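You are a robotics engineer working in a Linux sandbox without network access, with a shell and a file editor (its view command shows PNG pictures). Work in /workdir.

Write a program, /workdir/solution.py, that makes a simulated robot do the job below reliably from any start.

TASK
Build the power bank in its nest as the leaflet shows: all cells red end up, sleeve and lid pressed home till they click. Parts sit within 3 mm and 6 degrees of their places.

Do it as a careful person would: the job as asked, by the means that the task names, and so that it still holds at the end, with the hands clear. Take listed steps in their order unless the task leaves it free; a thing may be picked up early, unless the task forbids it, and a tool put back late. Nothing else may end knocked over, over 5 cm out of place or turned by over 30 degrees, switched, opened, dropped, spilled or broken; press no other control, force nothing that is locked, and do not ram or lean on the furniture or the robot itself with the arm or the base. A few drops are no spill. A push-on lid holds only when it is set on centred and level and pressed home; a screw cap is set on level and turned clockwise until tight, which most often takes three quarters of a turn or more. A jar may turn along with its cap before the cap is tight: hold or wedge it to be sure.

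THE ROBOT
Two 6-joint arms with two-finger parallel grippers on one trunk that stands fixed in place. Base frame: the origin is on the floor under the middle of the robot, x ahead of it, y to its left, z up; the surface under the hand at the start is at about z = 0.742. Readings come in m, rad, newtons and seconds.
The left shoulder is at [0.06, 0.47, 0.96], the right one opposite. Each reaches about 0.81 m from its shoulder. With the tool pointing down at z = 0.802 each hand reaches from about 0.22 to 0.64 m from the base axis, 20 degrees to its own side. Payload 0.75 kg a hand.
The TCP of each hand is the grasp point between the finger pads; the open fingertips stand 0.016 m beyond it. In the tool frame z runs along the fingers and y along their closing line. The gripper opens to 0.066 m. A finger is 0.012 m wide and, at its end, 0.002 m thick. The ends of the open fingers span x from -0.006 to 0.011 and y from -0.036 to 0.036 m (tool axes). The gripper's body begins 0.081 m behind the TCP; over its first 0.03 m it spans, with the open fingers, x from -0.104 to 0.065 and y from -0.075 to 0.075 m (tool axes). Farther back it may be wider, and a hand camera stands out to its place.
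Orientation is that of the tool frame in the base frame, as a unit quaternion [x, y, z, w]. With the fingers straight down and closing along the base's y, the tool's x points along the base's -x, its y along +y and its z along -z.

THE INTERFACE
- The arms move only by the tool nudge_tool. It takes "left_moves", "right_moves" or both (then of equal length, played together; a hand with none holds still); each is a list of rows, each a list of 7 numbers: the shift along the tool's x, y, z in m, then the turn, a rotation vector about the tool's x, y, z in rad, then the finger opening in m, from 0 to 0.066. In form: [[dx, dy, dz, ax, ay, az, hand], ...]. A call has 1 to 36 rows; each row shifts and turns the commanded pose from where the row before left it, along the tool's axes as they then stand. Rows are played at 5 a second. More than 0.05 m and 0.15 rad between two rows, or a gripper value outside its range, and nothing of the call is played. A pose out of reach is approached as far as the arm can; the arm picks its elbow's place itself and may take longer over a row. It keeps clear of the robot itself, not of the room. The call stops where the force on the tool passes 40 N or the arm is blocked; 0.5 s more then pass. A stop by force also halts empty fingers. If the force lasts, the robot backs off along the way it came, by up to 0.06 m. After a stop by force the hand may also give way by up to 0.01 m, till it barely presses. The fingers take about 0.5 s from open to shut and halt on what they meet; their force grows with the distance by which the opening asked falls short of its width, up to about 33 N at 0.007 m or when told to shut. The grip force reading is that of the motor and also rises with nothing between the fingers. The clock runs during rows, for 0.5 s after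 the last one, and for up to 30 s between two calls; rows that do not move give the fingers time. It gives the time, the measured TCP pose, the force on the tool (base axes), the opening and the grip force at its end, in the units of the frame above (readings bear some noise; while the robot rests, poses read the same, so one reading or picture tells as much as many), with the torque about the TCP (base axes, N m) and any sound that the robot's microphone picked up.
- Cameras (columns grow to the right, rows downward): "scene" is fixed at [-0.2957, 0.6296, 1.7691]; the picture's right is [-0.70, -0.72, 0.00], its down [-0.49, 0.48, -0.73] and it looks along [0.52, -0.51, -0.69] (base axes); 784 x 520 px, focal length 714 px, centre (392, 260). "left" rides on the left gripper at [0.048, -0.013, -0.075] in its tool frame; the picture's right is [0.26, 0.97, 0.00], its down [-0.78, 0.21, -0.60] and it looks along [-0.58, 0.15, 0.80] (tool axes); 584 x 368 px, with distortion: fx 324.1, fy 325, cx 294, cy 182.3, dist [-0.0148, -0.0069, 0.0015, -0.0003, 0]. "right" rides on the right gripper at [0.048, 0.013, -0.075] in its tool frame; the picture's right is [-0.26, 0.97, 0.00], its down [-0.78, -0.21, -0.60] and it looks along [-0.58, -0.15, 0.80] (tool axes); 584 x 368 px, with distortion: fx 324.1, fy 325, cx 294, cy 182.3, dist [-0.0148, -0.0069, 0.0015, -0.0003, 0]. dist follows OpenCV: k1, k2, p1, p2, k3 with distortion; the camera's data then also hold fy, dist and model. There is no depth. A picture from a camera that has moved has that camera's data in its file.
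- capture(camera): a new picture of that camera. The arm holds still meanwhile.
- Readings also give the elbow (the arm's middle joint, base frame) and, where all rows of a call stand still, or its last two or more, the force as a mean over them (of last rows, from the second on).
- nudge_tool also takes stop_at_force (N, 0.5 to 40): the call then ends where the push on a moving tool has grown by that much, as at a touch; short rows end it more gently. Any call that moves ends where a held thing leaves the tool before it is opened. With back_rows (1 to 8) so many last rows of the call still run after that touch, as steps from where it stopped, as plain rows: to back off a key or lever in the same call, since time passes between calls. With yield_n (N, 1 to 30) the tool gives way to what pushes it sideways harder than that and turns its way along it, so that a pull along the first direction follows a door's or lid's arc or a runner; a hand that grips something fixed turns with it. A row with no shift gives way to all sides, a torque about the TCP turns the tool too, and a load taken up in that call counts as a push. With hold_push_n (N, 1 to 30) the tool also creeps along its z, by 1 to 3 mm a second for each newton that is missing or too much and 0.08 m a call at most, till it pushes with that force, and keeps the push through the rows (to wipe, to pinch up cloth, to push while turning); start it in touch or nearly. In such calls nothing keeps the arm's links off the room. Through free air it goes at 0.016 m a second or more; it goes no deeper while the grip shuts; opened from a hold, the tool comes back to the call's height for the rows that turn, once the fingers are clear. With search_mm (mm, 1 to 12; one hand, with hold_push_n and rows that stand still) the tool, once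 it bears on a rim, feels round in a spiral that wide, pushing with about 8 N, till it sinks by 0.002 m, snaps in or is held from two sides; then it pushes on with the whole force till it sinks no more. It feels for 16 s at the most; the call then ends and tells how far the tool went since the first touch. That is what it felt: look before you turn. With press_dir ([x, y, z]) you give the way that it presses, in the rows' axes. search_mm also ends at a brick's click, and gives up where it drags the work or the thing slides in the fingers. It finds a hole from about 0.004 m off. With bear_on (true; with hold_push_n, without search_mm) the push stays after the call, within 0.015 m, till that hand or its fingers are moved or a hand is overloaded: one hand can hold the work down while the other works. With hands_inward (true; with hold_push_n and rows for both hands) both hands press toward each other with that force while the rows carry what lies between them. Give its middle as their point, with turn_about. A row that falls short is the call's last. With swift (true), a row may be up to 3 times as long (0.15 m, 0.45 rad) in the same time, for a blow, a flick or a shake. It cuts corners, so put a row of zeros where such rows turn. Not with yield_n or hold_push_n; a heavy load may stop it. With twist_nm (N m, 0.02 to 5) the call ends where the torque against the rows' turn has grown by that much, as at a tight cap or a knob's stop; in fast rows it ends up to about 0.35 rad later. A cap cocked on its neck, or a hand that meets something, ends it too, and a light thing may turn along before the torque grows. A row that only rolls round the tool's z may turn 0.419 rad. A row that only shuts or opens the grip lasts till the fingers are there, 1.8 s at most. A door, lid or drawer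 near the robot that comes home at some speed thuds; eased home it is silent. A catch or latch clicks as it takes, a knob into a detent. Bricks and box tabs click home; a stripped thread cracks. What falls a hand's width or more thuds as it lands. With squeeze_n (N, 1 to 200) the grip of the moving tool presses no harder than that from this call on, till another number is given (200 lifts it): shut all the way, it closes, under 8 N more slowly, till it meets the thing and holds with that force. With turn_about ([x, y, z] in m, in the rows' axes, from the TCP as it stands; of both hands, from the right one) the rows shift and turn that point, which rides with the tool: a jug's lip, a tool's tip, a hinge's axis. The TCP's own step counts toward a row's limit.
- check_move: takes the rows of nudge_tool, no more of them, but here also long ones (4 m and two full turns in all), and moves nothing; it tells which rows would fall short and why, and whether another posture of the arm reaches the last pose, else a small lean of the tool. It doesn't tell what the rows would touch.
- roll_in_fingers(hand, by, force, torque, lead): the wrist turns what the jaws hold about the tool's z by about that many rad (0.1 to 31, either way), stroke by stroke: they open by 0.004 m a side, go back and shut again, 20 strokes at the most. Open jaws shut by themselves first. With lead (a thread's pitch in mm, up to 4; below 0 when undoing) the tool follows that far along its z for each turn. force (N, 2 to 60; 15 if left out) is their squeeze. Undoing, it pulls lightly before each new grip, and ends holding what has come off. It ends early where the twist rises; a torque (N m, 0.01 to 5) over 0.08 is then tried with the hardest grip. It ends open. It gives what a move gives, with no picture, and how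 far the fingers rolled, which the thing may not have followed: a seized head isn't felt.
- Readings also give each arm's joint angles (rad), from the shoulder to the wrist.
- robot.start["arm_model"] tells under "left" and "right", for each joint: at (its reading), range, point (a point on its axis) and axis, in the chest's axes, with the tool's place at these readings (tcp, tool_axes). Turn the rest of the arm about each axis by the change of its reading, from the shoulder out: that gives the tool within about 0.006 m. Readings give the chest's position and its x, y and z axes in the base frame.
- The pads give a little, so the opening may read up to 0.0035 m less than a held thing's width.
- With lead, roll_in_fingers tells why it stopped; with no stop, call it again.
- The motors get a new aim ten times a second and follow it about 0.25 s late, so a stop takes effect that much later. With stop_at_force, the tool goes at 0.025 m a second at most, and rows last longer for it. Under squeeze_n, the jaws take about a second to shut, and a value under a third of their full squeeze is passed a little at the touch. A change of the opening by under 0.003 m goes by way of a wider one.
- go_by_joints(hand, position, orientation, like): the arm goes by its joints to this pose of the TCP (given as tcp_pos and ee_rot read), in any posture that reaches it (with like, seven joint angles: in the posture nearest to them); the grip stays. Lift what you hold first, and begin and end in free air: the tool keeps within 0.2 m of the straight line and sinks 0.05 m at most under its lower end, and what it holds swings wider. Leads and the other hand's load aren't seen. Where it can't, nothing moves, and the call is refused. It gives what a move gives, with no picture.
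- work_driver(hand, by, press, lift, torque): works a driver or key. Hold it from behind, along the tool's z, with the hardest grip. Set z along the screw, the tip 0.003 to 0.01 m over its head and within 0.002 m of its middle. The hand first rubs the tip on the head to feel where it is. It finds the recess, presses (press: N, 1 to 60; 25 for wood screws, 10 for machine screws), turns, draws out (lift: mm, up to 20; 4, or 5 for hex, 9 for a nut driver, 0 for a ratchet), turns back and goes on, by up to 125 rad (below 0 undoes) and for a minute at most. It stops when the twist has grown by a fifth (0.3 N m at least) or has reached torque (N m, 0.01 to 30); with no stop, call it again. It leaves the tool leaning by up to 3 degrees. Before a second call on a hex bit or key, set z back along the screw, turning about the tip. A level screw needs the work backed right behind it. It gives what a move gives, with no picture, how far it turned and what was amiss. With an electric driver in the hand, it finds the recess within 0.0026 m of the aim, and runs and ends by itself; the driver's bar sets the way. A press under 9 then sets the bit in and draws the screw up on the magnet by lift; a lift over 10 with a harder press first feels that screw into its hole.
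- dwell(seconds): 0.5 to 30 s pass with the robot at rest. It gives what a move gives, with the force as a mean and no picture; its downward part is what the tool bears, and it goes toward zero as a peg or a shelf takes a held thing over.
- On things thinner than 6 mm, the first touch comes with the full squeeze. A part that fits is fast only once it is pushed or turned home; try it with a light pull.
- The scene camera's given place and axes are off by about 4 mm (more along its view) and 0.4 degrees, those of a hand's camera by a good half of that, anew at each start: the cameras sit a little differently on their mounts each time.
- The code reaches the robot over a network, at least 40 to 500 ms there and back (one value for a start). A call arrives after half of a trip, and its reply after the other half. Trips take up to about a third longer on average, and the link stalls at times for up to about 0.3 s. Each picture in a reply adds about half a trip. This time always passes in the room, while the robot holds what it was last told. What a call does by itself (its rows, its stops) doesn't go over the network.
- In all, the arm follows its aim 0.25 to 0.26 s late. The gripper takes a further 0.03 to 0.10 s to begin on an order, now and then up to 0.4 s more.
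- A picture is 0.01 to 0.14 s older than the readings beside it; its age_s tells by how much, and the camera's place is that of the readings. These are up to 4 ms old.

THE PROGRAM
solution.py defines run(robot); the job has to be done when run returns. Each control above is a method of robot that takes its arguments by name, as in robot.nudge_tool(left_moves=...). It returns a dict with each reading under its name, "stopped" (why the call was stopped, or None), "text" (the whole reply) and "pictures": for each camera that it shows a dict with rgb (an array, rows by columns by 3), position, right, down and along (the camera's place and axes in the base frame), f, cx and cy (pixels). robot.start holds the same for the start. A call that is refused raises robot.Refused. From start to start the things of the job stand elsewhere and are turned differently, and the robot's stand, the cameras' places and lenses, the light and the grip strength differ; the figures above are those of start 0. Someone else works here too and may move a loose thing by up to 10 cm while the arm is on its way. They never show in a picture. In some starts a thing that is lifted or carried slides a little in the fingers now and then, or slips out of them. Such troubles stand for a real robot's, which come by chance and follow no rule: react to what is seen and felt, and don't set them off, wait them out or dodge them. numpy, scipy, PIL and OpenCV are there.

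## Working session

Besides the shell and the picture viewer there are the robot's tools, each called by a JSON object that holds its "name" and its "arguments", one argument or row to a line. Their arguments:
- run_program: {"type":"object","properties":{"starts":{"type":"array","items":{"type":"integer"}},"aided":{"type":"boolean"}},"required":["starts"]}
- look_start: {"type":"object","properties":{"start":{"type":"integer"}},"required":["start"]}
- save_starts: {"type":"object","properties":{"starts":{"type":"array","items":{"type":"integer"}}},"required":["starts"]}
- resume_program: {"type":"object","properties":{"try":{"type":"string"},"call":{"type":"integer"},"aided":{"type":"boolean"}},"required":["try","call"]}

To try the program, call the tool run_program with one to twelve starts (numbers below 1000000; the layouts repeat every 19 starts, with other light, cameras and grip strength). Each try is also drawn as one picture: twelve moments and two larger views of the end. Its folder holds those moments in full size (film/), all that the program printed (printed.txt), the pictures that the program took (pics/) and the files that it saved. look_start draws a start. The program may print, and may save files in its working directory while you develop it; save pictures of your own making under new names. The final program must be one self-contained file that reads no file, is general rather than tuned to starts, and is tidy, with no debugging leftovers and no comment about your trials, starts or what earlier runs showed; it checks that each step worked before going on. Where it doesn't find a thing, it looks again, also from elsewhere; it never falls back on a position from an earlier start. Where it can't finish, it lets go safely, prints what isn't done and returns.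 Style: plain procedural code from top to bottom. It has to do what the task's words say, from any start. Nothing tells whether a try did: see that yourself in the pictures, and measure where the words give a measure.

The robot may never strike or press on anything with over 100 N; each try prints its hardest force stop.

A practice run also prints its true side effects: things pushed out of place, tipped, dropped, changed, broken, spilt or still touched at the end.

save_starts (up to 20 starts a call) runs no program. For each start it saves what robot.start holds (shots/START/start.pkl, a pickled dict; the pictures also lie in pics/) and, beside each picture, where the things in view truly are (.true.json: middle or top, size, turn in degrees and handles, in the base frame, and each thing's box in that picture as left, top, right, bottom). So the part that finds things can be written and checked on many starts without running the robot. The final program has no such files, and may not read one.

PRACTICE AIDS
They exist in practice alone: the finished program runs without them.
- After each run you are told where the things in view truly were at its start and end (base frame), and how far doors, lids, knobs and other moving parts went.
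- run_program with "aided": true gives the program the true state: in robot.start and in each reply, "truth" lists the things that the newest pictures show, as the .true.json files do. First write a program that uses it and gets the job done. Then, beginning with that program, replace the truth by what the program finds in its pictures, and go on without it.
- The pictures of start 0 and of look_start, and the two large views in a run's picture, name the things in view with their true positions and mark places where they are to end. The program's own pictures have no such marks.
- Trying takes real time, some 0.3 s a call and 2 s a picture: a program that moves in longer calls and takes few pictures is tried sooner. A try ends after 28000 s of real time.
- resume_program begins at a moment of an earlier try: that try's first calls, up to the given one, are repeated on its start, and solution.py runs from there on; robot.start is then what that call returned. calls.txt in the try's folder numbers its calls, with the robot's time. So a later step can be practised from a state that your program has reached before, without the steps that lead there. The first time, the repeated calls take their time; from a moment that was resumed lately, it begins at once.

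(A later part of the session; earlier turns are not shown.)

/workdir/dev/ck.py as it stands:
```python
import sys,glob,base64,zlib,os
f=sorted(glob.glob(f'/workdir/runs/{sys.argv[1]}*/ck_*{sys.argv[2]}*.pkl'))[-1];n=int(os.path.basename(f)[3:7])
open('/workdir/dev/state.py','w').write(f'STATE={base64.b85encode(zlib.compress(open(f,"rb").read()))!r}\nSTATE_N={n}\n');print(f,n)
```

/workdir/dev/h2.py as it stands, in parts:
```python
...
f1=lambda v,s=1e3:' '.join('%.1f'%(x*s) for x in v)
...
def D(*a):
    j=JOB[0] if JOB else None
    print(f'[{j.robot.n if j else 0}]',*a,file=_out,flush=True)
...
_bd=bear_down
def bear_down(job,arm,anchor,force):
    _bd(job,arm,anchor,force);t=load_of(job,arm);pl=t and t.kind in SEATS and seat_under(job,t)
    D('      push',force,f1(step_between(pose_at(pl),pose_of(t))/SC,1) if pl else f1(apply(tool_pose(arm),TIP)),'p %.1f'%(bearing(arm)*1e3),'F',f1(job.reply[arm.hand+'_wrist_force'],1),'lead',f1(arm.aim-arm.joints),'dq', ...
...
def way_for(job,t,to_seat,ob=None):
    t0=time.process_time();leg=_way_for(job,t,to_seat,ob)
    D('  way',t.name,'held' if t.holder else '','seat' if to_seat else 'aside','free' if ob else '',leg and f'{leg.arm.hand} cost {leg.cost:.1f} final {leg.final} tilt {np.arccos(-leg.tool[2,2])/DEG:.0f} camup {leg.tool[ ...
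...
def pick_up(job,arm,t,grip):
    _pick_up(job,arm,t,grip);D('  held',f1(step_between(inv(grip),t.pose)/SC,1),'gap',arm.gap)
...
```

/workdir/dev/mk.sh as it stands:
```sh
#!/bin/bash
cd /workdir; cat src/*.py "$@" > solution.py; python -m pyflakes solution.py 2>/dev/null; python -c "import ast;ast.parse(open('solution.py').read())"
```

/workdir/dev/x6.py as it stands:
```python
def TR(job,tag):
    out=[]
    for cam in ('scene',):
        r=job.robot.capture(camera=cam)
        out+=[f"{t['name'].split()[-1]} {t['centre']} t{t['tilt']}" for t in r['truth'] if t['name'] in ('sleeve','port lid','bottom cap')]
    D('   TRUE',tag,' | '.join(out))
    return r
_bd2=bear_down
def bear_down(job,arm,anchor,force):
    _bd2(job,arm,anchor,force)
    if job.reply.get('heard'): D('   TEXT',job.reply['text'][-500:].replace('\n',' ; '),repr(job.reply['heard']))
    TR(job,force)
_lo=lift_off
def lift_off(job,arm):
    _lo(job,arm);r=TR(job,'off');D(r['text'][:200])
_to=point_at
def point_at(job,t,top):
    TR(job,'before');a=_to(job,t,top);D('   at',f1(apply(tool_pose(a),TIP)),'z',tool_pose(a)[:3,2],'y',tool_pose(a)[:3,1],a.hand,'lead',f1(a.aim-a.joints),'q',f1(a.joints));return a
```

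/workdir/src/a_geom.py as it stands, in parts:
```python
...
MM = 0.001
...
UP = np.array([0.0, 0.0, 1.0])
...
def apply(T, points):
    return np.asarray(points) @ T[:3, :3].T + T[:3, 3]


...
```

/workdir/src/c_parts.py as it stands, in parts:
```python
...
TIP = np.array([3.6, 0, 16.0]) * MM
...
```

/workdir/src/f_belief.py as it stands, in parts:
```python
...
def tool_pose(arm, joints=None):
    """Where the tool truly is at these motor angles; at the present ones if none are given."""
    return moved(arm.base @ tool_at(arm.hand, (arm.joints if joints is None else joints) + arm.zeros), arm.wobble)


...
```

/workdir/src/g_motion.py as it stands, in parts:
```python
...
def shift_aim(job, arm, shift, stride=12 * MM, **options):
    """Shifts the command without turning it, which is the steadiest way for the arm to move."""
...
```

{"name": "resume_program", "arguments": {
  "try": "039_start52",
  "call": 791,
  "aided": true
}}

```text
start 52: the program ran to its end; ended at 1202 s after 81 calls; force stops 0; side effects: none; picture: runs/046_start52/film.png
truly, at the start (base frame, m): bottom cap middle [0.35, 0.066, 0.749], turned 158.0 degrees; green contact board middle [0.464, -0.172, 0.756], turned -91.0 degrees; cell cage middle [0.316, 0.276, 0.782], turned -110.0 degrees; cell middle [0.338, 0.376, 0.774], turned -140.0 degrees; cell middle [0.465, 0.305, 0.779], turned -50.0 degrees; cell middle [0.33, 0.205, 0.774], turned 128.0 degrees; cell middle [0.56, 0.248, 0.749], turned 87.0 degrees; cell middle [0.328, 0.153, 0.774], turned -123.0 degrees; cell middle [0.412, 0.063, 0.756], turned -12.0 degrees; blue contact board middle [0.463, -0.272, 0.759], turned -91.0 degrees; red control board middle [0.461, -0.372, 0.76], turned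 -91.0 degrees; power button middle [0.357, -0.181, 0.748], turned 125.0 degrees; sleeve middle [0.323, -0.094, 0.781], turned -55.0 degrees; port lid middle [0.35, -0.362, 0.749], turned 4.0 degrees; board rest middle [0.463, -0.272, 0.748], turned -91.0 degrees; leaflet middle [0.622, -0.008, 0.873], turned -92.0 degrees
truly, at the end (base frame, m): bottom cap middle [0.45, 0.0, 0.755], turned -90.0 degrees; red control board middle [0.45, 0.0, 0.836], turned -90.0 degrees; power button middle [0.439, 0.0, 0.84], turned 12.0 degrees; sleeve middle [0.45, 0.0, 0.795], turned -89.0 degrees; port lid middle [0.45, 0.0, 0.837], turned -90.0 degrees; charger middle [0.293, -0.675, 0.753], turned -90.0 degrees; boxed phone middle [0.17, -0.675, 0.75], turned -88.0 degrees; cable box middle [0.39, -0.675, 0.749], turned -92.0 degrees; board rest middle [0.463, -0.272, 0.748], turned -91.0 degrees; cell stand middle [0.464, 0.245, 0.753], turned -90.0 degrees
Setback: there is no click.
left []
lid <snap> <pop> | calls 872 views 10 cpu 6
```

```bash
cd /workdir; sed -n '/LID rests/,$p' runs/046_start52/dbg.txt | grep -v TEXT | cut -c1-230
```

```text
[829]   LID rests -0.1 0.2 2.2 -0.0 1.2 0.3
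[830]    TRUE before cap [0.45, 0.0, 0.755] t0 | sleeve [0.45, 0.0, 0.795] t0 | lid [0.45, 0.0, 0.839] t0
[833]   look7r: nest 1.00/0.2/0.0 lid 0.79/1.0/0.1
[834]        1.5 0.3 -17.0 p -0.9 s 6.7 F 1.0 -5.2 -1.9
[835]        1.5 0.4 -8.7 p -2.4 s 2.6 F -1.8 -6.1 -5.1
[836]    at 455.0 4.4 849.6 z [ 0.08  0.48 -0.87] y [ 0.98 -0.17 -0.01] right lead 1.4 -7.6 -9.5 3.7 -1.7 -3.7 q 734.1 721.1 1226.6 467.7 839.0 2191.5
[837]       push 1 454.9 4.4 849.2 p -0.5 F -3.9 -3.7 3.7 lead -0.1 -3.8 -4.7 -1.4 0.5 0.4 dq 0.1 0.5 0.4 0.4 -0.4 -0.4
[838]    TRUE 1 cap [0.45, 0.0, 0.755] t0 | sleeve [0.45, 0.0, 0.795] t0 | lid [0.45, 0.0, 0.839] t0
[839]       push 1.5 455.0 4.6 849.1 p 0.7 F 3.2 2.4 6.5 lead 0.1 -2.0 -4.7 -3.5 2.3 2.5 dq -0.1 0.6 1.0 2.0 -2.0 -2.5
[840]    TRUE 1.5 cap [0.45, 0.0, 0.755] t0 | sleeve [0.45, 0.0, 0.795] t0 | lid [0.45, 0.0, 0.839] t0
[841]       push 2 455.1 4.8 849.2 p 1.9 F -3.1 -3.1 5.0 lead 0.1 -1.1 -3.5 -4.8 2.9 3.0 dq -0.1 1.1 0.3 2.7 -2.3 -3.0
[842]    TRUE 2 cap [0.45, 0.0, 0.755] t0 | sleeve [0.45, 0.0, 0.795] t0 | lid [0.45, 0.0, 0.839] t0
[843]       push 3.5 455.0 4.7 849.0 p 5.3 F -5.2 -6.2 7.8 lead 0.1 3.3 -1.5 -6.5 3.1 0.5 dq -0.1 1.4 0.1 2.9 -1.6 -0.5
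[844]    TRUE 3.5 cap [0.45, 0.0, 0.755] t0 | sleeve [0.45, 0.0, 0.795] t0 | lid [0.45, 0.0, 0.838] t0
[845]       push 5 455.2 4.8 849.0 p 8.6 F 2.6 2.3 10.7 lead 0.3 7.3 0.8 -8.1 4.0 0.6 dq -0.3 1.7 -0.4 2.9 -1.7 -0.6
[846]    TRUE 5 cap [0.45, 0.0, 0.755] t0 | sleeve [0.45, 0.0, 0.795] t0 | lid [0.45, 0.0, 0.838] t0
[847]       push 7 455.3 4.8 848.4 p 12.5 F 1.6 1.7 12.1 lead 1.3 11.3 3.6 -13.9 5.3 6.7 dq -1.3 3.4 -0.8 6.6 -1.9 -6.7
[848]    TRUE 7 cap [0.45, 0.0, 0.755] t0 | sleeve [0.45, 0.0, 0.795] t0 | lid [0.45, 0.0, 0.838] t1
[849]    heard snap
[849]       push 9 455.4 4.7 847.7 p 17.0 F -8.8 -8.0 14.2 lead -0.2 15.3 11.9 -6.5 0.7 -3.3 dq 0.2 6.5 -6.8 -2.9 3.8 3.3
[850]    TRUE 9 cap [0.45, 0.0, 0.755] t0 | sleeve [0.45, 0.0, 0.795] t0 | lid [0.45, 0.0, 0.837] t0
[851]    heard pop
[851]       push 11 455.7 4.8 847.4 p 22.8 F 1.5 0.6 19.5 lead 0.4 23.4 13.3 -11.1 4.9 2.4 dq -0.4 7.0 -5.8 -0.3 0.7 -2.4
[852]    TRUE 11 cap [0.45, 0.0, 0.755] t0 | sleeve [0.45, 0.0, 0.795] t0 | lid [0.45, 0.0, 0.837] t0
[853]       push 13 455.6 4.8 847.4 p 27.3 F -4.3 -3.5 19.6 lead 0.4 29.2 16.0 -13.2 5.2 2.3 dq -0.4 7.2 -6.2 -0.3 1.5 -2.3
[854]    TRUE 13 cap [0.45, 0.0, 0.755] t0 | sleeve [0.45, 0.0, 0.795] t0 | lid [0.45, 0.0, 0.837] t0
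[855]       push 15 455.6 4.7 847.4 p 31.5 F -0.6 -2.1 21.2 lead 0.4 35.2 17.5 -15.3 7.0 2.5 dq -0.4 6.7 -5.3 -0.3 0.8 -2.5
[856]    TRUE 15 cap [0.45, 0.0, 0.755] t0 | sleeve [0.45, 0.0, 0.795] t0 | lid [0.45, 0.0, 0.837] t0
[857]       push 17 455.8 4.7 847.3 p 35.3 F 0.0 -0.3 24.3 lead 0.1 40.3 19.4 -16.0 9.6 2.1 dq -0.1 6.6 -4.8 -1.7 -0.6 -2.1
[858]    TRUE 17 cap [0.45, 0.0, 0.755] t0 | sleeve [0.45, 0.0, 0.795] t0 | lid [0.45, 0.0, 0.837] t0
[863]    TRUE off cap [0.45, 0.0, 0.755] t0 | sleeve [0.45, 0.0, 0.795] t0 | lid [0.45, 0.0, 0.837] t0
[863] taken
[863] !! Setback: there is no click.
[866]   face 450.5 6.7 839.8 lid left
[867]   look8l: nest 0.96/0.2/0.0 lid 0.83/1.0/2.1
[867]   sits True 0.5 1.6 0.7 -0.0 0.3 -0.4
[870]   face 450.9 8.1 844.9 lid right
[871]   look9r: nest 0.98/0.2/0.0 sleeve? 0.47/0.3/0.0 lid 0.85/1.0/0.9
[871]   sits True 0.5 0.7 0.4 0.1 0.2 -0.4
[872] !! left []
[872] !! lid <snap> <pop> | calls 872 views 10 cpu 6
```

```bash
cd /workdir; for d in runs/03[3-9]* runs/04*; do if grep -q "heard.*\(snap\|pop\)" $d/dbg.txt 2>/dev/null; then echo "## $d"; awk '/== (sleeve|lid)/{printf "   %s: ",$3} /push/{if(h!=""){printf "[%s@%s] ",h,$3;h=""} else last=$3} /heard/{if(h!="")printf "[%s] ",h; h=$3 $4 $5} /look|Setback/{if(h!=""){printf "[%s after push %s] ",h,last;h=""}} END{print h}' $d/dbg.txt; fi; done; grep TEXT runs/046_start52/dbg.txt | cut -c1-700
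```

```text
## runs/033_start10
   sleeve: [snap after push ]    lid: [snap,pop after push ] 
## runs/033_start12
   sleeve: [snap after push ]    lid: [snap after push ] 
## runs/033_start16
   sleeve:    sleeve:    sleeve: [snap after push ]    lid:    lid:    lid: [snap,pop after push ] 
## runs/033_start6
   sleeve: [snap after push ]    lid: [snap after push ] 
## runs/033_start9
   sleeve: [snap after push ]    lid: [snap after push ] 
## runs/034_start10
   lid: [snap,pop] [HEARD'snap,pop'] [snap] [HEARD'snap'| after push ] 
## runs/035_start14
   sleeve: [snap after push ]    lid: [snap,pop after push ] 
## runs/035_start15
   sleeve: [snap after push ]    lid:    lid:    lid:    lid:    lid:    lid: [snap] [pop after push ] 
## runs/035_start17
   sleeve: [snap after push ]    lid: [snap after push ] 
## runs/035_start8
   sleeve: [snap after push ]    lid:    lid: [snap] [pop] [snap after push ] 
## runs/037_start15
   lid:    lid:    lid: [snap@5] [pop] [snap after push 9] 
## runs/039_start41
   sleeve: [snap@1.5]    lid: [snap@7] 
## runs/039_start49
   sleeve: [snap@18]    lid: [snap@7] 
## runs/039_start51
   sleeve: [snap@1.5]    lid: [snap@7] 
## runs/039_start52
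   sleeve: [snap@1]    lid: [snap,pop@7] 
## runs/039_start53
   sleeve: [snap@1]    lid: [snap,pop@7] [snap@20] 
## runs/039_start57
   sleeve: [snap@5]    lid:    lid:    lid:    lid:    lid: [pop after push 20] [snap after push 20] 
## runs/040_start52
   lid: [snap,pop@9] 
## runs/041_start52
   lid: [pop@1]    lid: [snap after push 15] [snap after push 15] 
## runs/042_start52
   lid: [snap,pop@9] [_tcp_pos:[0.4556,-0.0202,@11] 
## runs/043_start52
   lid: [snap@7] [.2459];right_tcp_pos:@0] 
## runs/046_start52
   lid: [snap@9] [1.2459];right_tcp_pos:] [pop@11] [9];right_tcp_pos:@13] 
[849]    TEXT  1.2459] ; right_tcp_pos: [0.459, -0.0198, 0.861] ; right_ee_rot: [0.729, 0.633, 0.19, -0.177] ; right_wrist_force: [-8.8, -8.0, 14.2] ; right_moment: [0.32, -0.22, -0.15] ; right_opening: 0.0 ; right_finger_force: 21.6 ; right_joint angles: [0.735, 0.73, 0.0, 1.218, 0.464, 0.841, 2.194] ; right_elbow: [0.241, -0.3058, 1.144] ; right joints allow a turn about the tool's z of: [0.873, -5.236] ; chest position: [-0.0002, -0.0002, 0.96] ; chest axes: [[1.0, 0.0, 0.0003], [0.0, 1.0, 0.0], [-0.0003, 0.0, 1.0]] ; heard: snap 'snap'
[851]    TEXT 9] ; right_tcp_pos: [0.4594, -0.0197, 0.8607] ; right_ee_rot: [0.728, 0.634, 0.191, -0.177] ; right_wrist_force: [1.5, 0.6, 19.5] ; right_moment: [-0.04, -0.04, 0.06] ; right_opening: 0.0 ; right_finger_force: 21.0 ; right_joint angles: [0.735, 0.73, 0.0, 1.22, 0.468, 0.838, 2.189] ; right_elbow: [0.241, -0.3058, 1.144] ; right joints allow a turn about the tool's z of: [0.873, -5.236] ; chest position: [-0.0003, -0.0003, 0.96] ; chest axes: [[1.0, 0.0, 0.0003], [0.0, 1.0, 0.0001], [-0.0003, -0.0001, 1.0]] ; heard: pop 'pop'
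```

```bash
cd /workdir; cat > dev/x8.py <<'EOF'
_pl2=press_lid
def press_lid(job,lid):
    try: _pl2(job,lid)
    except Trouble as e: D('trouble',e)
    for k in range(3):
        r=job.robot.dwell(seconds=1);r=TR(job,'wait')
    D([t for t in r['truth'] if t['name'] in ('sleeve','port lid','power button')])
    leg=way_for(job,lid,False)
    def rise2(job,arm,h):
        TR(job,'gripped')
        for k in range(8):
            shift_aim(job,arm,UP*5*MM);TR(job,'up %d z %.1f'%(k,tool_pose(arm)[2,3]*1e3))
        raise KeyError('end')
    globals()['rise']=rise2
    pick_up(job,leg.arm,lid,leg.grip)
EOF
dev/mk.sh dev/h2.py dev/state.py dev/x6.py dev/x8.py
```

```text
(no output)
```

{"name": "resume_program", "arguments": {
  "try": "039_start52",
  "call": 791,
  "aided": true
}}

```text
start 52: the program ran to its end; ended at 1201 s after 98 calls; force stops 0; side effects: wb sleeve is still touched; wb lid is still touched; picture: runs/047_start52/film.png
truly, at the start (base frame, m): bottom cap middle [0.35, 0.066, 0.749], turned 158.0 degrees; green contact board middle [0.464, -0.172, 0.756], turned -91.0 degrees; cell cage middle [0.316, 0.276, 0.782], turned -110.0 degrees; cell middle [0.338, 0.376, 0.774], turned -140.0 degrees; cell middle [0.465, 0.305, 0.779], turned -50.0 degrees; cell middle [0.33, 0.205, 0.774], turned 128.0 degrees; cell middle [0.56, 0.248, 0.749], turned 87.0 degrees; cell middle [0.328, 0.153, 0.774], turned -123.0 degrees; cell middle [0.412, 0.063, 0.756], turned -12.0 degrees; blue contact board middle [0.463, -0.272, 0.759], turned -91.0 degrees; red control board middle [0.461, -0.372, 0.76], turned -91.0 degrees; power button middle [0.357, -0.181, 0.748], turned 125.0 degrees; sleeve middle [0.323, -0.094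, 0.781], turned -55.0 degrees; port lid middle [0.35, -0.362, 0.749], turned 4.0 degrees; board rest middle [0.463, -0.272, 0.748], turned -91.0 degrees; leaflet middle [0.622, -0.008, 0.873], turned -92.0 degrees
truly, at the end (base frame, m): bottom cap middle [0.444, 0.005, 0.77], turned -90.0 degrees; red control board middle [0.446, 0.003, 0.851], turned -90.0 degrees; power button middle [0.435, 0.003, 0.856], turned 11.0 degrees; sleeve middle [0.445, 0.004, 0.811], turned -89.0 degrees; port lid middle [0.446, 0.004, 0.853], turned -89.0 degrees; leaflet middle [0.622, -0.008, 0.873], turned -92.0 degrees; cell stand middle [0.464, 0.245, 0.753], turned -90.0 degrees; board rest middle [0.463, -0.272, 0.748], turned -91.0 degrees; charger middle [0.293, -0.675, 0.753], turned -90.0 degrees; cable box middle [0.39, -0.675, 0.749], turned -92.0 degrees
    D('==',where(leg.thing),leg.arm.hand,'final',leg.final,'t %.0f'%job.reply['t']);SUM.append(leg.thing.name.replace('ell ','')+('' if leg.place.base else '~'));_carry(job,leg)
                                                                                                                                                                  ~~~~~~^^^^^^^^^
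  File "solution.py", line 2273, in carry
    arm = press_lid(job, thing)
  File "solution.py", line 2544, in press_lid
    pick_up(job,leg.arm,lid,leg.grip)
    ~~~~~~~^^^^^^^^^^^^^^^^^^^^^^^^^^
  File "solution.py", line 2446, in pick_up
    _pick_up(job,arm,t,grip);D('  held',f1(step_between(inv(grip),t.pose)/SC,1),'gap',arm.gap)
    ~~~~~~~~^^^^^^^^^^^^^^^^
  File "solution.py", line 1889, in pick_up
    rise(job, arm, HOVER)
    ~~~~^^^^^^^^^^^^^^^^^
  File "solution.py", line 2542, in rise2
    raise KeyError('end')
KeyError: 'end'

lid <snap> | calls 889 views 10 cpu 5
```

```bash
cd /workdir; sed -n '/LID rests/,$p' runs/047_start52/dbg.txt | grep -v TEXT | cut -c1-900 | grep -v "^ \|^Trace"
```

```text
[825]   LID rests -0.1 0.1 2.3 -0.2 1.3 0.2
[826]    TRUE before cap [0.45, 0.0, 0.755] t0 | sleeve [0.45, 0.0, 0.795] t0 | lid [0.45, 0.0, 0.839] t0
[829]   look7r: nest 1.00/0.2/0.0 lid 0.78/1.0/0.1
[830]        1.3 1.6 -15.1 p -2.8 s 5.8 F -2.5 -5.7 -6.7
[831]        0.6 1.2 -8.4 p -3.6 s 2.5 F -0.4 -6.4 -8.5
[832]        0.1 1.3 -4.8 p -4.7 s 1.8 F 2.4 -5.9 -12.6
[833]    at 453.7 4.7 849.3 z [ 0.08  0.48 -0.87] y [ 0.98 -0.18 -0.01] right lead 4.6 -2.1 -17.8 3.2 -1.8 1.5 q 737.1 718.3 1232.6 464.1 834.2 2198.0
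[834]       push 1 453.7 4.8 849.2 p -0.3 F 3.8 2.1 6.3 lead 0.0 -3.6 -4.2 -1.8 0.3 0.5 dq -0.0 0.3 -0.1 0.8 -0.2 -0.5
[835]    TRUE 1 cap [0.45, 0.0, 0.755] t0 | sleeve [0.45, 0.0, 0.795] t0 | lid [0.45, 0.0, 0.839] t0
[836]       push 1.5 453.8 4.9 849.1 p 0.9 F 2.9 2.9 5.2 lead 0.3 -2.4 -3.5 -3.9 1.1 1.5 dq -0.3 0.8 -0.2 2.4 -0.8 -1.5
[837]    TRUE 1.5 cap [0.45, 0.0, 0.755] t0 | sleeve [0.45, 0.0, 0.795] t0 | lid [0.45, 0.0, 0.839] t0
[838]       push 2 453.8 4.9 849.0 p 2.1 F -2.6 -1.5 5.5 lead 0.4 -0.6 -3.4 -5.2 2.0 2.1 dq -0.4 0.8 0.3 3.2 -1.4 -2.1
[839]    TRUE 2 cap [0.45, 0.0, 0.755] t0 | sleeve [0.45, 0.0, 0.795] t0 | lid [0.45, 0.0, 0.839] t0
[840]       push 3.5 453.7 4.9 848.9 p 5.3 F -6.3 -5.0 7.6 lead 0.3 3.6 -2.3 -7.0 3.5 1.2 dq -0.3 0.7 0.9 3.4 -2.0 -1.2
[841]    TRUE 3.5 cap [0.45, 0.0, 0.755] t0 | sleeve [0.45, 0.0, 0.795] t0 | lid [0.449, 0.0, 0.838] t0
[842]       push 5 453.9 4.9 848.9 p 8.4 F 3.0 2.8 10.7 lead 0.5 7.6 -0.9 -9.1 5.6 -0.4 dq -0.5 0.6 1.3 3.9 -3.2 0.4
[843]    TRUE 5 cap [0.45, 0.0, 0.755] t0 | sleeve [0.45, 0.0, 0.795] t0 | lid [0.45, 0.0, 0.838] t0
[844]       push 7 453.6 4.7 848.7 p 12.4 F 5.8 5.4 11.9 lead 1.3 13.1 0.2 -14.4 6.3 7.6 dq -1.3 0.5 2.6 7.2 -2.9 -7.6
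[845]    TRUE 7 cap [0.45, 0.0, 0.755] t0 | sleeve [0.45, 0.0, 0.795] t0 | lid [0.449, 0.0, 0.838] t1
[846]    heard snap
[846]       push 9 453.9 4.4 847.8 p 15.6 F -5.0 -3.4 12.3 lead 1.6 17.2 1.9 -15.9 8.6 2.2 dq -1.6 1.7 3.2 6.6 -4.1 -2.2
[847]    TRUE 9 cap [0.45, 0.0, 0.755] t0 | sleeve [0.45, 0.0, 0.795] t0 | lid [0.45, -0.001, 0.837] t0
[848]       push 11 454.0 4.5 847.7 p 20.4 F 3.0 0.3 16.6 lead 0.2 23.6 5.4 -11.7 10.2 -1.3 dq -0.2 1.9 2.0 0.3 -4.6 1.3
[849]    TRUE 11 cap [0.45, 0.0, 0.755] t0 | sleeve [0.45, 0.0, 0.795] t0 | lid [0.45, 0.0, 0.837] t0
[854]    TRUE off cap [0.45, 0.0, 0.755] t0 | sleeve [0.45, 0.0, 0.795] t0 | lid [0.45, 0.0, 0.837] t0
[854] taken
[856]    TRUE wait cap [0.45, 0.0, 0.755] t0 | sleeve [0.45, 0.0, 0.795] t0 | lid [0.45, 0.0, 0.837] t0
[858]    TRUE wait cap [0.45, 0.0, 0.755] t0 | sleeve [0.45, 0.0, 0.795] t0 | lid [0.45, 0.0, 0.837] t0
[860]    TRUE wait cap [0.45, 0.0, 0.755] t0 | sleeve [0.45, 0.0, 0.795] t0 | lid [0.45, 0.0, 0.837] t0
[860] [{'name': 'power button', 'centre': [0.439, -0.001, 0.84], 'size': [0.012, 0.012, 0.012], 'yaw': 11.0, 'tilt': 0, 'foot_top_z': [0.835, 0.846]}, {'name': 'sleeve', 'centre': [0.45, 0.0, 0.795], 'size': [0.076, 0.054, 0.079], 'yaw': -89.0, 'tilt': 0, 'foot_top_z': [0.756, 0.835]}, {'name': 'port lid', 'centre': [0.45, 0.0, 0.837], 'size': [0.076, 0.054, 0.013], 'yaw': -89.0, 'tilt': 0, 'foot_top_z': [0.831, 0.844]}]
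[860]   way lid  aside  left cost 2.3 final True tilt 20 camup True tip 0.0 0.0 7.2 lift 0 to 350.0 270.0 742.0 t 0.3
[864]   look8l: nest 1.00/0.2/0.0 stand 1.00/0.4/0.8 lid 0.77/1.0/1.5
[867]   look9l: nest? 1.00/0.1/0.0 stand 1.00/0.3/0.2 lid 0.77/0.9/0.0
[867]        2.0 0.4 -18.4 p -1.5 s 8.0 F 2.6 -8.0 0.1
[868]        0.7 0.1 -9.9 p -1.9 s 5.0 F 4.3 -13.0 10.0
[869]        -0.0 -0.6 -3.4 p -3.4 s 2.5 F 2.1 -9.8 -2.7
[870]        -0.1 -0.8 -1.1 p -3.3 s 1.6 F -3.6 -6.1 -10.2
[873]    TRUE gripped cap [0.45, 0.0, 0.755] t0 | sleeve [0.449, 0.0, 0.795] t0 | lid [0.449, 0.0, 0.837] t0
[875]    TRUE up 0 z 852.2 cap [0.45, 0.0, 0.755] t0 | sleeve [0.449, 0.0, 0.795] t0 | lid [0.449, 0.0, 0.837] t0
[877]    TRUE up 1 z 852.3 cap [0.449, 0.001, 0.755] t0 | sleeve [0.449, 0.0, 0.795] t0 | lid [0.449, 0.0, 0.838] t0
[879]    TRUE up 2 z 854.0 cap [0.449, 0.001, 0.756] t1 | sleeve [0.449, 0.001, 0.797] t1 | lid [0.449, 0.001, 0.839] t1
[881]    TRUE up 3 z 856.9 cap [0.447, 0.002, 0.759] t1 | sleeve [0.447, 0.002, 0.8] t1 | lid [0.448, 0.002, 0.842] t1
[883]    TRUE up 4 z 864.3 cap [0.447, 0.002, 0.766] t1 | sleeve [0.448, 0.002, 0.807] t1 | lid [0.448, 0.002, 0.849] t1
[885]    TRUE up 5 z 864.1 cap [0.446, 0.003, 0.766] t1 | sleeve [0.447, 0.003, 0.807] t1 | lid [0.447, 0.002, 0.849] t1
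[887]    TRUE up 6 z 865.7 cap [0.445, 0.004, 0.768] t1 | sleeve [0.446, 0.003, 0.809] t1 | lid [0.447, 0.003, 0.851] t1
[889]    TRUE up 7 z 867.5 cap [0.444, 0.005, 0.77] t2 | sleeve [0.445, 0.004, 0.811] t2 | lid [0.446, 0.004, 0.853] t2
[889] !!     D('==',where(leg.thing),leg.arm.hand,'final',leg.final,'t %.0f'%job.reply['t']);SUM.append(leg.thing.name.replace('ell ','')+('' if leg.place.base else '~'));_carry(job,leg)
KeyError: 'end'

[889] !! lid <snap> | calls 889 views 10 cpu 5
```

```bash
cd /workdir; cat > dev/x8.py <<'EOF'
_pl2=press_lid
def press_lid(job,lid):
    try: _pl2(job,lid)
    except Trouble as e: D('trouble',e)
    if not job.popped:
        arm=point_at(job,lid,np.array([0,3*MM,lid.height]));anchor=arm.joints
        for f in (1.5,2,3.5,7,11,15,19,23):
            bear_down(job,arm,anchor,f)
            if job.popped: break
        for k in range(1,12):
            if job.popped: break
            D('side',k);bear_down(job,arm,anchor+np.array([0,0,2e-3*k,0,0,0]),13)
        lift_off(job,arm)
    TR(job,'popped' if job.popped else 'fine')
    arm=point_at(job,lid,np.array([0,3*MM,lid.height]));anchor=arm.joints
    for f in (1.5,2,3.5,5,7,9): bear_down(job,arm,anchor,f)
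    lift_off(job,arm)
    leg=way_for(job,lid,False)
    def rise2(job,arm,h):
        TR(job,'gripped')
        for k in range(5):
            shift_aim(job,arm,UP*5*MM);TR(job,'up %d z %.1f'%(k,tool_pose(arm)[2,3]*1e3))
        raise KeyError('end')
    globals()['rise']=rise2
    pick_up(job,leg.arm,lid,leg.grip)
EOF
dev/mk.sh dev/h2.py dev/state.py dev/x6.py dev/x8.py
```

```text
(no output)
```

{"name": "resume_program", "arguments": {
  "try": "039_start52",
  "call": 791,
  "aided": true
}}

```text
start 52: the program ran to its end; ended at 1152 s after 38 calls; force stops 0; side effects: none; picture: runs/048_start52/film.png
truly, at the start (base frame, m): bottom cap middle [0.35, 0.066, 0.749], turned 158.0 degrees; green contact board middle [0.464, -0.172, 0.756], turned -91.0 degrees; cell cage middle [0.316, 0.276, 0.782], turned -110.0 degrees; cell middle [0.338, 0.376, 0.774], turned -140.0 degrees; cell middle [0.465, 0.305, 0.779], turned -50.0 degrees; cell middle [0.33, 0.205, 0.774], turned 128.0 degrees; cell middle [0.56, 0.248, 0.749], turned 87.0 degrees; cell middle [0.328, 0.153, 0.774], turned -123.0 degrees; cell middle [0.412, 0.063, 0.756], turned -12.0 degrees; blue contact board middle [0.463, -0.272, 0.759], turned -91.0 degrees; red control board middle [0.461, -0.372, 0.76], turned -91.0 degrees; power button middle [0.357, -0.181, 0.748], turned 125.0 degrees; sleeve middle [0.323, -0.094, 0.781], turned -55.0 degrees; port lid middle [0.35, -0.362, 0.749], turned 4.0 degrees; board rest middle [0.463, -0.272, 0.748], turned -91.0 degrees; leaflet middle [0.622, -0.008, 0.873], turned -92.0 degrees
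truly, at the end (base frame, m): bottom cap middle [0.45, 0.0, 0.755], turned -90.0 degrees; red control board middle [0.45, -0.001, 0.836], turned -90.0 degrees; power button middle [0.439, -0.001, 0.84], turned 11.0 degrees; sleeve middle [0.45, 0.0, 0.795], turned -89.0 degrees; port lid middle [0.45, 0.0, 0.839], turned -89.0 degrees; charger middle [0.293, -0.675, 0.753], turned -90.0 degrees; cable box middle [0.39, -0.675, 0.749], turned -92.0 degrees; board rest middle [0.463, -0.272, 0.748], turned -91.0 degrees; cell stand middle [0.464, 0.245, 0.753], turned -90.0 degrees
left []
lid <snap> | calls 829 views 8 cpu 5
```

```bash
cd /workdir; sed -n '/LID rests/,$p' runs/048_start52/dbg.txt | grep -v TEXT | grep -v "^ \|^Trace" | sed -e 's/ lead .* dq/ dq/' -e 's/\[0.45, 0.0, /[/g' | cut -c1-170
```

```text
(no output)
```

```bash
cd /workdir; tail -42 runs/048_start52/dbg.txt | cut -c1-170
```

```text
[791]   way lid  seat  right cost 3.9 final True tilt 24 camup True tip 0.0 0.0 7.5 lift 2 to 450.4 6.5 831.1 t 0.3
[791] == lid at 358.6 -357.3 748.4 yaw 6 tilt 0 right final True t 1105
[794]   look0r: lid 0.90/1.0/0.2
[797]   look1r: lid 0.87/0.9/0.4
[797]        -0.9 0.4 -21.0 p 1.6 s 6.4 F 1.3 -2.0 1.6
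[798]        0.2 -0.1 -14.3 p 1.4 s 7.2 F 2.9 -1.4 -0.5
[799]        0.8 0.1 -6.7 p 1.0 s 3.4 F 2.8 -0.1 -4.7
[800]        1.7 0.1 -2.8 p 0.4 s 0.0 F 2.3 -1.9 -6.1
[801]        2.5 0.1 -1.4 p -1.0 s 0.0 F 1.4 -4.0 -10.9
[802]        1.7 0.0 -0.9 p -1.4 s 0.0 F -2.4 -3.8 -14.1
[803]        0.4 -0.2 -1.1 p -1.2 s 1.6 F -2.7 -3.3 -13.7
[807]   look2r: 
[807]     load 0.65/0.8 True
[807]   held 0.5 -0.0 -0.3 0.1 -0.0 0.4 gap 0.0535
[807]   way lid held seat  right cost 3.3 final True tilt 24 camup True tip 0.4 0.0 7.0 lift 2 to 450.4 6.5 831.1 t 0.3
[810]   look3r: 
[810]     load 0.71/0.8 True
[813]   look4r: 
[813]     load 0.79/0.8 True
[813]        -0.4 0.8 -22.4 p -1.2 s 4.7 F -1.7 -10.7 6.8
[814]        -0.7 0.9 -17.2 p -1.7 s 2.5 F 3.2 -10.1 3.9
[815]        -0.5 0.7 -15.2 p -1.2 s 2.5 F 3.9 -8.1 1.8
[817]     load 0.82/0.8 True
[817]   look5r: lid 0.82/0.8/0.1 nest? 1.00/0.0/0.0
[817]        -0.7 -0.2 -11.5 p -2.4 s 2.5 F 3.8 -13.4 8.2
[818]        0.2 0.6 -9.9 p -1.4 s 2.5 F 4.5 -10.1 5.0
[819]        0.4 0.6 -7.6 p -1.3 s 2.5 F 4.4 -7.7 1.0
[820]        -0.2 -0.0 -4.8 p -1.6 s 2.5  5.2 -6.6 -2.8
[821]   at -0.3 -0.1 2.5 -0.3 0.0 0.1 lift 0.0025 p -1.4
[823]    heard snap
[827]   look6r: nest 1.00/0.2/0.0 lid 0.77/1.0/2.0
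[828]   look7r: nest 1.00/0.2/0.0 lid 0.78/1.0/0.1
[829] !! left []
[829] !! lid <snap> | calls 829 views 8 cpu 5
```

```bash
cd /workdir; ls runs/048_start52; sed -n '818,829p' runs/048_start52/calls.txt | cut -c1-260; cp dev/state.py dev/state52.py; python dev/ck.py 048 082; cat > dev/x9.py <<'EOF'
def finish(job):
    lid=job.named['lid'];lid.built=False
    r=TR(job,'start');D([t for t in r['truth'] if t['name'] in ('sleeve','port lid','power button')])
    leg=way_for(job,lid,False)
    def rise2(job,arm,h):
        TR(job,'gripped')
        for k in range(5):
            shift_aim(job,arm,UP*5*MM);TR(job,'up %d z %.1f'%(k,tool_pose(arm)[2,3]*1e3))
        raise KeyError('end')
    globals()['rise']=rise2
    pick_up(job,leg.arm,lid,leg.grip)
EOF
dev/mk.sh dev/h2.py dev/state.py dev/x6.py dev/x9.py
```

```text
calls.txt
ck_0791.pkl
ck_0828.pkl
ck_0829.pkl
dbg.txt
film
film.png
log.pkl
pics
printed.txt
solution.py
818 1137.1 s nudge_tool
819 1137.9 s nudge_tool
820 1138.8 s nudge_tool
821 1139.6 s nudge_tool
822 1140.7 s nudge_tool
823 1142.2 s nudge_tool
824 1143.2 s nudge_tool
825 1145.3 s nudge_tool
826 1146.2 s nudge_tool
827 1146.3 s capture
828 1146.6 s capture
829 1152.0 s nudge_tool
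/workdir/runs/048_start52/ck_0829.pkl 829
```

{"name": "resume_program", "arguments": {
  "try": "048_start52",
  "call": 829,
  "aided": true
}}

```text
start 52: the program ran to its end; ended at 1173 s after 23 calls; force stops 0; side effects: wb lid is still touched; picture: runs/049_start52/film.png
truly, at the start (base frame, m): bottom cap middle [0.35, 0.066, 0.749], turned 158.0 degrees; green contact board middle [0.464, -0.172, 0.756], turned -91.0 degrees; cell cage middle [0.316, 0.276, 0.782], turned -110.0 degrees; cell middle [0.338, 0.376, 0.774], turned -140.0 degrees; cell middle [0.465, 0.305, 0.779], turned -50.0 degrees; cell middle [0.33, 0.205, 0.774], turned 128.0 degrees; cell middle [0.56, 0.248, 0.749], turned 87.0 degrees; cell middle [0.328, 0.153, 0.774], turned -123.0 degrees; cell middle [0.412, 0.063, 0.756], turned -12.0 degrees; blue contact board middle [0.463, -0.272, 0.759], turned -91.0 degrees; red control board middle [0.461, -0.372, 0.76], turned -91.0 degrees; power button middle [0.357, -0.181, 0.748], turned 125.0 degrees; sleeve middle [0.323, -0.094, 0.781], turned -55.0 degrees; port lid middle [0.35, -0.362, 0.749], turned 4.0 degrees; board rest middle [0.463, -0.272, 0.748], turned -91.0 degrees; leaflet middle [0.622, -0.008, 0.873], turned -92.0 degrees
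truly, at the end (base frame, m): bottom cap middle [0.447, 0.003, 0.763], turned -90.0 degrees; red control board middle [0.448, 0.003, 0.844], turned -90.0 degrees; power button middle [0.437, 0.003, 0.849], turned 11.0 degrees; sleeve middle [0.448, 0.003, 0.804], turned -89.0 degrees; port lid middle [0.448, 0.004, 0.847], turned -89.0 degrees; leaflet middle [0.622, -0.008, 0.873], turned -92.0 degrees; cell stand middle [0.464, 0.245, 0.753], turned -90.0 degrees; board rest middle [0.463, -0.272, 0.748], turned -91.0 degrees; charger middle [0.293, -0.675, 0.753], turned -90.0 degrees; cable box middle [0.39, -0.675, 0.749], turned -92.0 degrees
Traceback (most recent call last):
  File "solution.py", line 2504, in run
    finish(job);print('left',left)
    ~~~~~~^^^^^
  File "solution.py", line 2540, in finish
    pick_up(job,leg.arm,lid,leg.grip)
    ~~~~~~~^^^^^^^^^^^^^^^^^^^^^^^^^^
  File "solution.py", line 2446, in pick_up
    _pick_up(job,arm,t,grip);D('  held',f1(step_between(inv(grip),t.pose)/SC,1),'gap',arm.gap)
    ~~~~~~~~^^^^^^^^^^^^^^^^
  File "solution.py", line 1889, in pick_up
    rise(job, arm, HOVER)
    ~~~~^^^^^^^^^^^^^^^^^
  File "solution.py", line 2538, in rise2
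    raise KeyError('end')
KeyError: 'end'

 | calls 852 views 2 cpu 2
```

```bash
cd /workdir; cat runs/049_start52/dbg.txt | grep -v TEXT | grep -v "^ \|^Trace" | cut -c1-600
```

```text
[830]    TRUE start cap [0.45, 0.0, 0.755] t0 | sleeve [0.45, 0.0, 0.795] t0 | lid [0.45, 0.0, 0.839] t0
[830] [{'name': 'power button', 'centre': [0.439, -0.001, 0.84], 'size': [0.012, 0.012, 0.012], 'yaw': 11.0, 'tilt': 0, 'foot_top_z': [0.835, 0.846]}, {'name': 'sleeve', 'centre': [0.45, 0.0, 0.795], 'size': [0.076, 0.054, 0.079], 'yaw': -89.0, 'tilt': 0, 'foot_top_z': [0.756, 0.835]}, {'name': 'port lid', 'centre': [0.45, 0.0, 0.839], 'size': [0.076, 0.054, 0.013], 'yaw': -89.0, 'tilt': 0, 'foot_top_z': [0.832, 0.845]}]
[830]   way lid  aside  left cost 2.3 final True tilt 20 camup True tip 0.0 0.0 7.2 lift 0 to 350.0 270.0 742.0 t 0.5
[833]   look0l: nest 1.00/0.2/0.0 stand 1.00/0.4/0.9 lid 0.75/1.0/0.8
[836]   look1l: nest? 1.00/0.1/0.0 stand 1.00/0.3/0.2 lid 0.76/0.9/0.1
[836]        1.8 -2.2 -18.0 p -1.5 s 8.0 F 3.5 1.9 -17.8
[837]        2.1 -2.3 -5.9 p -5.7 s 0.0 F 1.9 -5.9 -15.2
[838]        -1.2 1.0 -5.1 p -6.4 s 2.5 F 1.3 -3.0 -25.3
[839]        -1.3 1.1 -5.0 p -4.0 s 0.0 F 1.0 -5.6 -12.0
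[842]    TRUE gripped cap [0.45, -0.001, 0.755] t0 | sleeve [0.45, 0.0, 0.795] t0 | lid [0.45, 0.0, 0.839] t0
[844]    TRUE up 0 z 854.1 cap [0.45, 0.0, 0.755] t0 | sleeve [0.45, 0.0, 0.795] t0 | lid [0.45, 0.0, 0.839] t0
[846]    TRUE up 1 z 854.8 cap [0.449, 0.001, 0.755] t0 | sleeve [0.45, 0.001, 0.796] t0 | lid [0.45, 0.001, 0.839] t0
[848]    TRUE up 2 z 856.4 cap [0.449, 0.001, 0.758] t1 | sleeve [0.449, 0.002, 0.799] t1 | lid [0.449, 0.003, 0.842] t1
[850]    TRUE up 3 z 860.0 cap [0.448, 0.003, 0.76] t1 | sleeve [0.448, 0.003, 0.801] t1 | lid [0.448, 0.004, 0.844] t1
[852]    TRUE up 4 z 862.7 cap [0.447, 0.003, 0.763] t1 | sleeve [0.448, 0.003, 0.804] t1 | lid [0.448, 0.004, 0.847] t1
[852] !! Traceback (most recent call last):
KeyError: 'end'

[852] !!  | calls 852 views 2 cpu 2
```

```bash
cd /workdir; ls runs/046_start52 | grep ck; python dev/ck.py 046 0872; dev/mk.sh dev/h2.py dev/state.py dev/x6.py dev/x9.py
```

```text
ck_0791.pkl
ck_0863.pkl
ck_0871.pkl
ck_0872.pkl
/workdir/runs/046_start52/ck_0872.pkl 872
```

{"name": "resume_program", "arguments": {
  "try": "046_start52",
  "call": 872,
  "aided": true
}}

```text
start 52: the program ran to its end; ended at 1224 s after 25 calls; force stops 0; side effects: wb lid is still touched; picture: runs/050_start52/film.png
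truly, at the start (base frame, m): bottom cap middle [0.35, 0.066, 0.749], turned 158.0 degrees; green contact board middle [0.464, -0.172, 0.756], turned -91.0 degrees; cell cage middle [0.316, 0.276, 0.782], turned -110.0 degrees; cell middle [0.338, 0.376, 0.774], turned -140.0 degrees; cell middle [0.465, 0.305, 0.779], turned -50.0 degrees; cell middle [0.33, 0.205, 0.774], turned 128.0 degrees; cell middle [0.56, 0.248, 0.749], turned 87.0 degrees; cell middle [0.328, 0.153, 0.774], turned -123.0 degrees; cell middle [0.412, 0.063, 0.756], turned -12.0 degrees; blue contact board middle [0.463, -0.272, 0.759], turned -91.0 degrees; red control board middle [0.461, -0.372, 0.76], turned -91.0 degrees; power button middle [0.357, -0.181, 0.748], turned 125.0 degrees; sleeve middle [0.323, -0.094, 0.781], turned -55.0 degrees; port lid middle [0.35, -0.362, 0.749], turned 4.0 degrees; board rest middle [0.463, -0.272, 0.748], turned -91.0 degrees; leaflet middle [0.622, -0.008, 0.873], turned -92.0 degrees
truly, at the end (base frame, m): bottom cap middle [0.45, 0.001, 0.755], turned -90.0 degrees; red control board middle [0.45, 0.0, 0.836], turned -89.0 degrees; power button middle [0.439, 0.0, 0.84], turned 12.0 degrees; sleeve middle [0.45, 0.001, 0.795], turned -89.0 degrees; port lid middle [0.448, 0.002, 0.842], turned -90.0 degrees; leaflet middle [0.622, -0.008, 0.873], turned -92.0 degrees; cell stand middle [0.464, 0.245, 0.753], turned -90.0 degrees; board rest middle [0.463, -0.272, 0.748], turned -91.0 degrees; charger middle [0.293, -0.675, 0.753], turned -90.0 degrees; cable box middle [0.39, -0.675, 0.749], turned -92.0 degrees
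Traceback (most recent call last):
  File "solution.py", line 2504, in run
    finish(job);print('left',left)
    ~~~~~~^^^^^
  File "solution.py", line 2540, in finish
    pick_up(job,leg.arm,lid,leg.grip)
    ~~~~~~~^^^^^^^^^^^^^^^^^^^^^^^^^^
  File "solution.py", line 2446, in pick_up
    _pick_up(job,arm,t,grip);D('  held',f1(step_between(inv(grip),t.pose)/SC,1),'gap',arm.gap)
    ~~~~~~~~^^^^^^^^^^^^^^^^
  File "solution.py", line 1889, in pick_up
    rise(job, arm, HOVER)
    ~~~~^^^^^^^^^^^^^^^^^
  File "solution.py", line 2538, in rise2
    raise KeyError('end')
KeyError: 'end'

<snap> | calls 897 views 2 cpu 3
```

```bash
cd /workdir; cat runs/050_start52/dbg.txt | grep -v TEXT | grep -v "^ \|^Trace" | cut -c1-600
```

```text
[873]    TRUE start cap [0.451, 0.0, 0.755] t0 | sleeve [0.451, 0.0, 0.795] t0 | lid [0.451, 0.0, 0.837] t0
[873] [{'name': 'power button', 'centre': [0.44, -0.001, 0.84], 'size': [0.012, 0.012, 0.012], 'yaw': 12.0, 'tilt': 0, 'foot_top_z': [0.835, 0.846]}, {'name': 'sleeve', 'centre': [0.451, 0.0, 0.795], 'size': [0.076, 0.054, 0.079], 'yaw': -90.0, 'tilt': 0, 'foot_top_z': [0.756, 0.835]}, {'name': 'port lid', 'centre': [0.451, 0.0, 0.837], 'size': [0.076, 0.054, 0.013], 'yaw': -90.0, 'tilt': 0, 'foot_top_z': [0.831, 0.844]}]
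[873]   way lid  aside  left cost 2.4 final True tilt 20 camup True tip 0.0 0.0 7.2 lift 0 to 350.0 270.0 742.0 t 0.5
[876]   look0l: nest 1.00/0.2/0.0 stand 1.00/0.4/0.8 lid 0.79/1.0/1.1
[879]   look1l: nest? 1.00/0.1/0.0 stand 1.00/0.3/0.2 lid 0.76/0.9/0.1
[879]        -0.8 -2.1 -17.7 p -1.9 s 8.0 F 1.6 -7.3 -1.9
[880]        -0.2 -1.9 -6.8 p -4.9 s 3.4 F -4.1 -11.9 -2.6
[881]        -0.8 -0.6 -5.2 p -3.1 s 2.6 F -4.8 -7.5 -5.8
[882]        0.5 0.5 -3.1 p -2.6 s 2.5 F -3.2 -7.8 -3.3
[883]        0.8 0.7 -1.1 p -2.1 s 1.6 F 2.8 -6.8 -3.9
[884]        0.1 -0.3 -0.9 p -0.7 s 1.4 F 1.9 -3.8 -4.7
[886]    heard snap
[887]    TRUE gripped cap [0.45, 0.0, 0.755] t0 | sleeve [0.45, 0.0, 0.795] t0 | lid [0.45, 0.0, 0.837] t0
[889]    TRUE up 0 z 851.6 cap [0.45, 0.001, 0.755] t0 | sleeve [0.45, 0.001, 0.795] t0 | lid [0.45, 0.0, 0.837] t0
[891]    TRUE up 1 z 852.0 cap [0.45, 0.001, 0.755] t0 | sleeve [0.45, 0.001, 0.795] t0 | lid [0.45, 0.001, 0.839] t1
[893]    TRUE up 2 z 855.0 cap [0.45, 0.001, 0.755] t0 | sleeve [0.449, 0.001, 0.795] t0 | lid [0.449, 0.001, 0.84] t1
[895]    TRUE up 3 z 854.9 cap [0.449, 0.001, 0.755] t1 | sleeve [0.449, 0.001, 0.796] t1 | lid [0.448, 0.002, 0.841] t1
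[897]    TRUE up 4 z 855.9 cap [0.45, 0.001, 0.755] t0 | sleeve [0.45, 0.001, 0.795] t0 | lid [0.448, 0.002, 0.842] t1
[897] !! Traceback (most recent call last):
KeyError: 'end'

[897] !! <snap> | calls 897 views 2 cpu 3
```

```bash
cd /workdir; cp dev/state.py dev/state46.py; python dev/ck.py 048 0829; cp dev/state.py dev/state48.py; cat > dev/x10.py <<'EOF'
def TR(job,tag):
    r=job.robot.capture(camera='scene');T={t['name']:t for t in r['truth']}
    def z(n):
        t=T.get(n)
        return '-' if not t else '%d,%d,%d/%d/%d t%d y%d'%(*[round(x*1e3) for x in t['centre'][:2]],round(t['foot_top_z'][0]*1e3),round(t['centre'][2]*1e3),round(t['foot_top_z'][1]*1e3),t['tilt'],t['yaw'])
    D('   T',tag,'| cap',z('bottom cap'),'| sl',z('sleeve'),'| lid',z('port lid'))
def xpress(job,forces,at=(0,3),stop=False):
    lid=job.named['lid'];arm=point_at(job,lid,np.array([at[0]*MM,at[1]*MM,lid.height]));anchor=arm.joints;c=job.clicks
    for f in forces:
        _bd(job,arm,anchor,f);TR(job,'push %s Fz %.0f tip %s'%(f,job.reply[arm.hand+'_wrist_force'][2],f1(apply(tool_pose(arm),TIP)-apply(tool_pose(arm,anchor),TIP))))
        if stop and job.clicks>c: break
    lift_off(job,arm);TR(job,'off')
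def xpull(job,n=5,end=True):
    lid=job.named['lid'];lid.built=False;leg=way_for(job,lid,False);keep=globals()['rise']
    def rise2(job,arm,h):
        TR(job,'gripped')
        for k in range(n):
            shift_aim(job,arm,UP*5*MM);TR(job,'up %d'%k)
        raise KeyError('end')
    globals()['rise']=rise2
    try: pick_up(job,leg.arm,lid,leg.grip)
    except KeyError: pass
    globals()['rise']=keep
EOF
cat > dev/x11.py <<'EOF'
def finish(job):
    TR(job,'start')
    xpress(job,(1.5,2,3.5,5,7,9,11,13,15,17,20,23))
    xpress(job,(1.5,2,3.5,5,7,9))
    xpull(job)
EOF
dev/mk.sh dev/h2.py dev/state48.py dev/x10.py dev/x11.py
```

```text
/workdir/runs/048_start52/ck_0829.pkl 829
```

{"name": "resume_program", "arguments": {
  "try": "048_start52",
  "call": 829,
  "aided": true
}}

```text
start 52: the program ran to its end; ended at 1231 s after 86 calls; force stops 0; side effects: wb lid is still touched; picture: runs/051_start52/film.png
truly, at the start (base frame, m): bottom cap middle [0.35, 0.066, 0.749], turned 158.0 degrees; green contact board middle [0.464, -0.172, 0.756], turned -91.0 degrees; cell cage middle [0.316, 0.276, 0.782], turned -110.0 degrees; cell middle [0.338, 0.376, 0.774], turned -140.0 degrees; cell middle [0.465, 0.305, 0.779], turned -50.0 degrees; cell middle [0.33, 0.205, 0.774], turned 128.0 degrees; cell middle [0.56, 0.248, 0.749], turned 87.0 degrees; cell middle [0.328, 0.153, 0.774], turned -123.0 degrees; cell middle [0.412, 0.063, 0.756], turned -12.0 degrees; blue contact board middle [0.463, -0.272, 0.759], turned -91.0 degrees; red control board middle [0.461, -0.372, 0.76], turned -91.0 degrees; power button middle [0.357, -0.181, 0.748], turned 125.0 degrees; sleeve middle [0.323, -0.094, 0.781], turned -55.0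 degrees; port lid middle [0.35, -0.362, 0.749], turned 4.0 degrees; board rest middle [0.463, -0.272, 0.748], turned -91.0 degrees; leaflet middle [0.622, -0.008, 0.873], turned -92.0 degrees
truly, at the end (base frame, m): bottom cap middle [0.449, 0.001, 0.755], turned -90.0 degrees; red control board middle [0.449, 0.001, 0.836], turned -89.0 degrees; power button middle [0.437, 0.001, 0.84], turned 12.0 degrees; sleeve middle [0.447, 0.003, 0.805], turned -90.0 degrees; port lid middle [0.448, 0.002, 0.849], turned -90.0 degrees; leaflet middle [0.622, -0.008, 0.873], turned -92.0 degrees; cell stand middle [0.464, 0.245, 0.753], turned -90.0 degrees; board rest middle [0.463, -0.272, 0.748], turned -91.0 degrees; charger middle [0.293, -0.675, 0.753], turned -90.0 degrees; cable box middle [0.39, -0.675, 0.749], turned -92.0 degrees
left []
<pop> | calls 915 views 4 cpu 4
```

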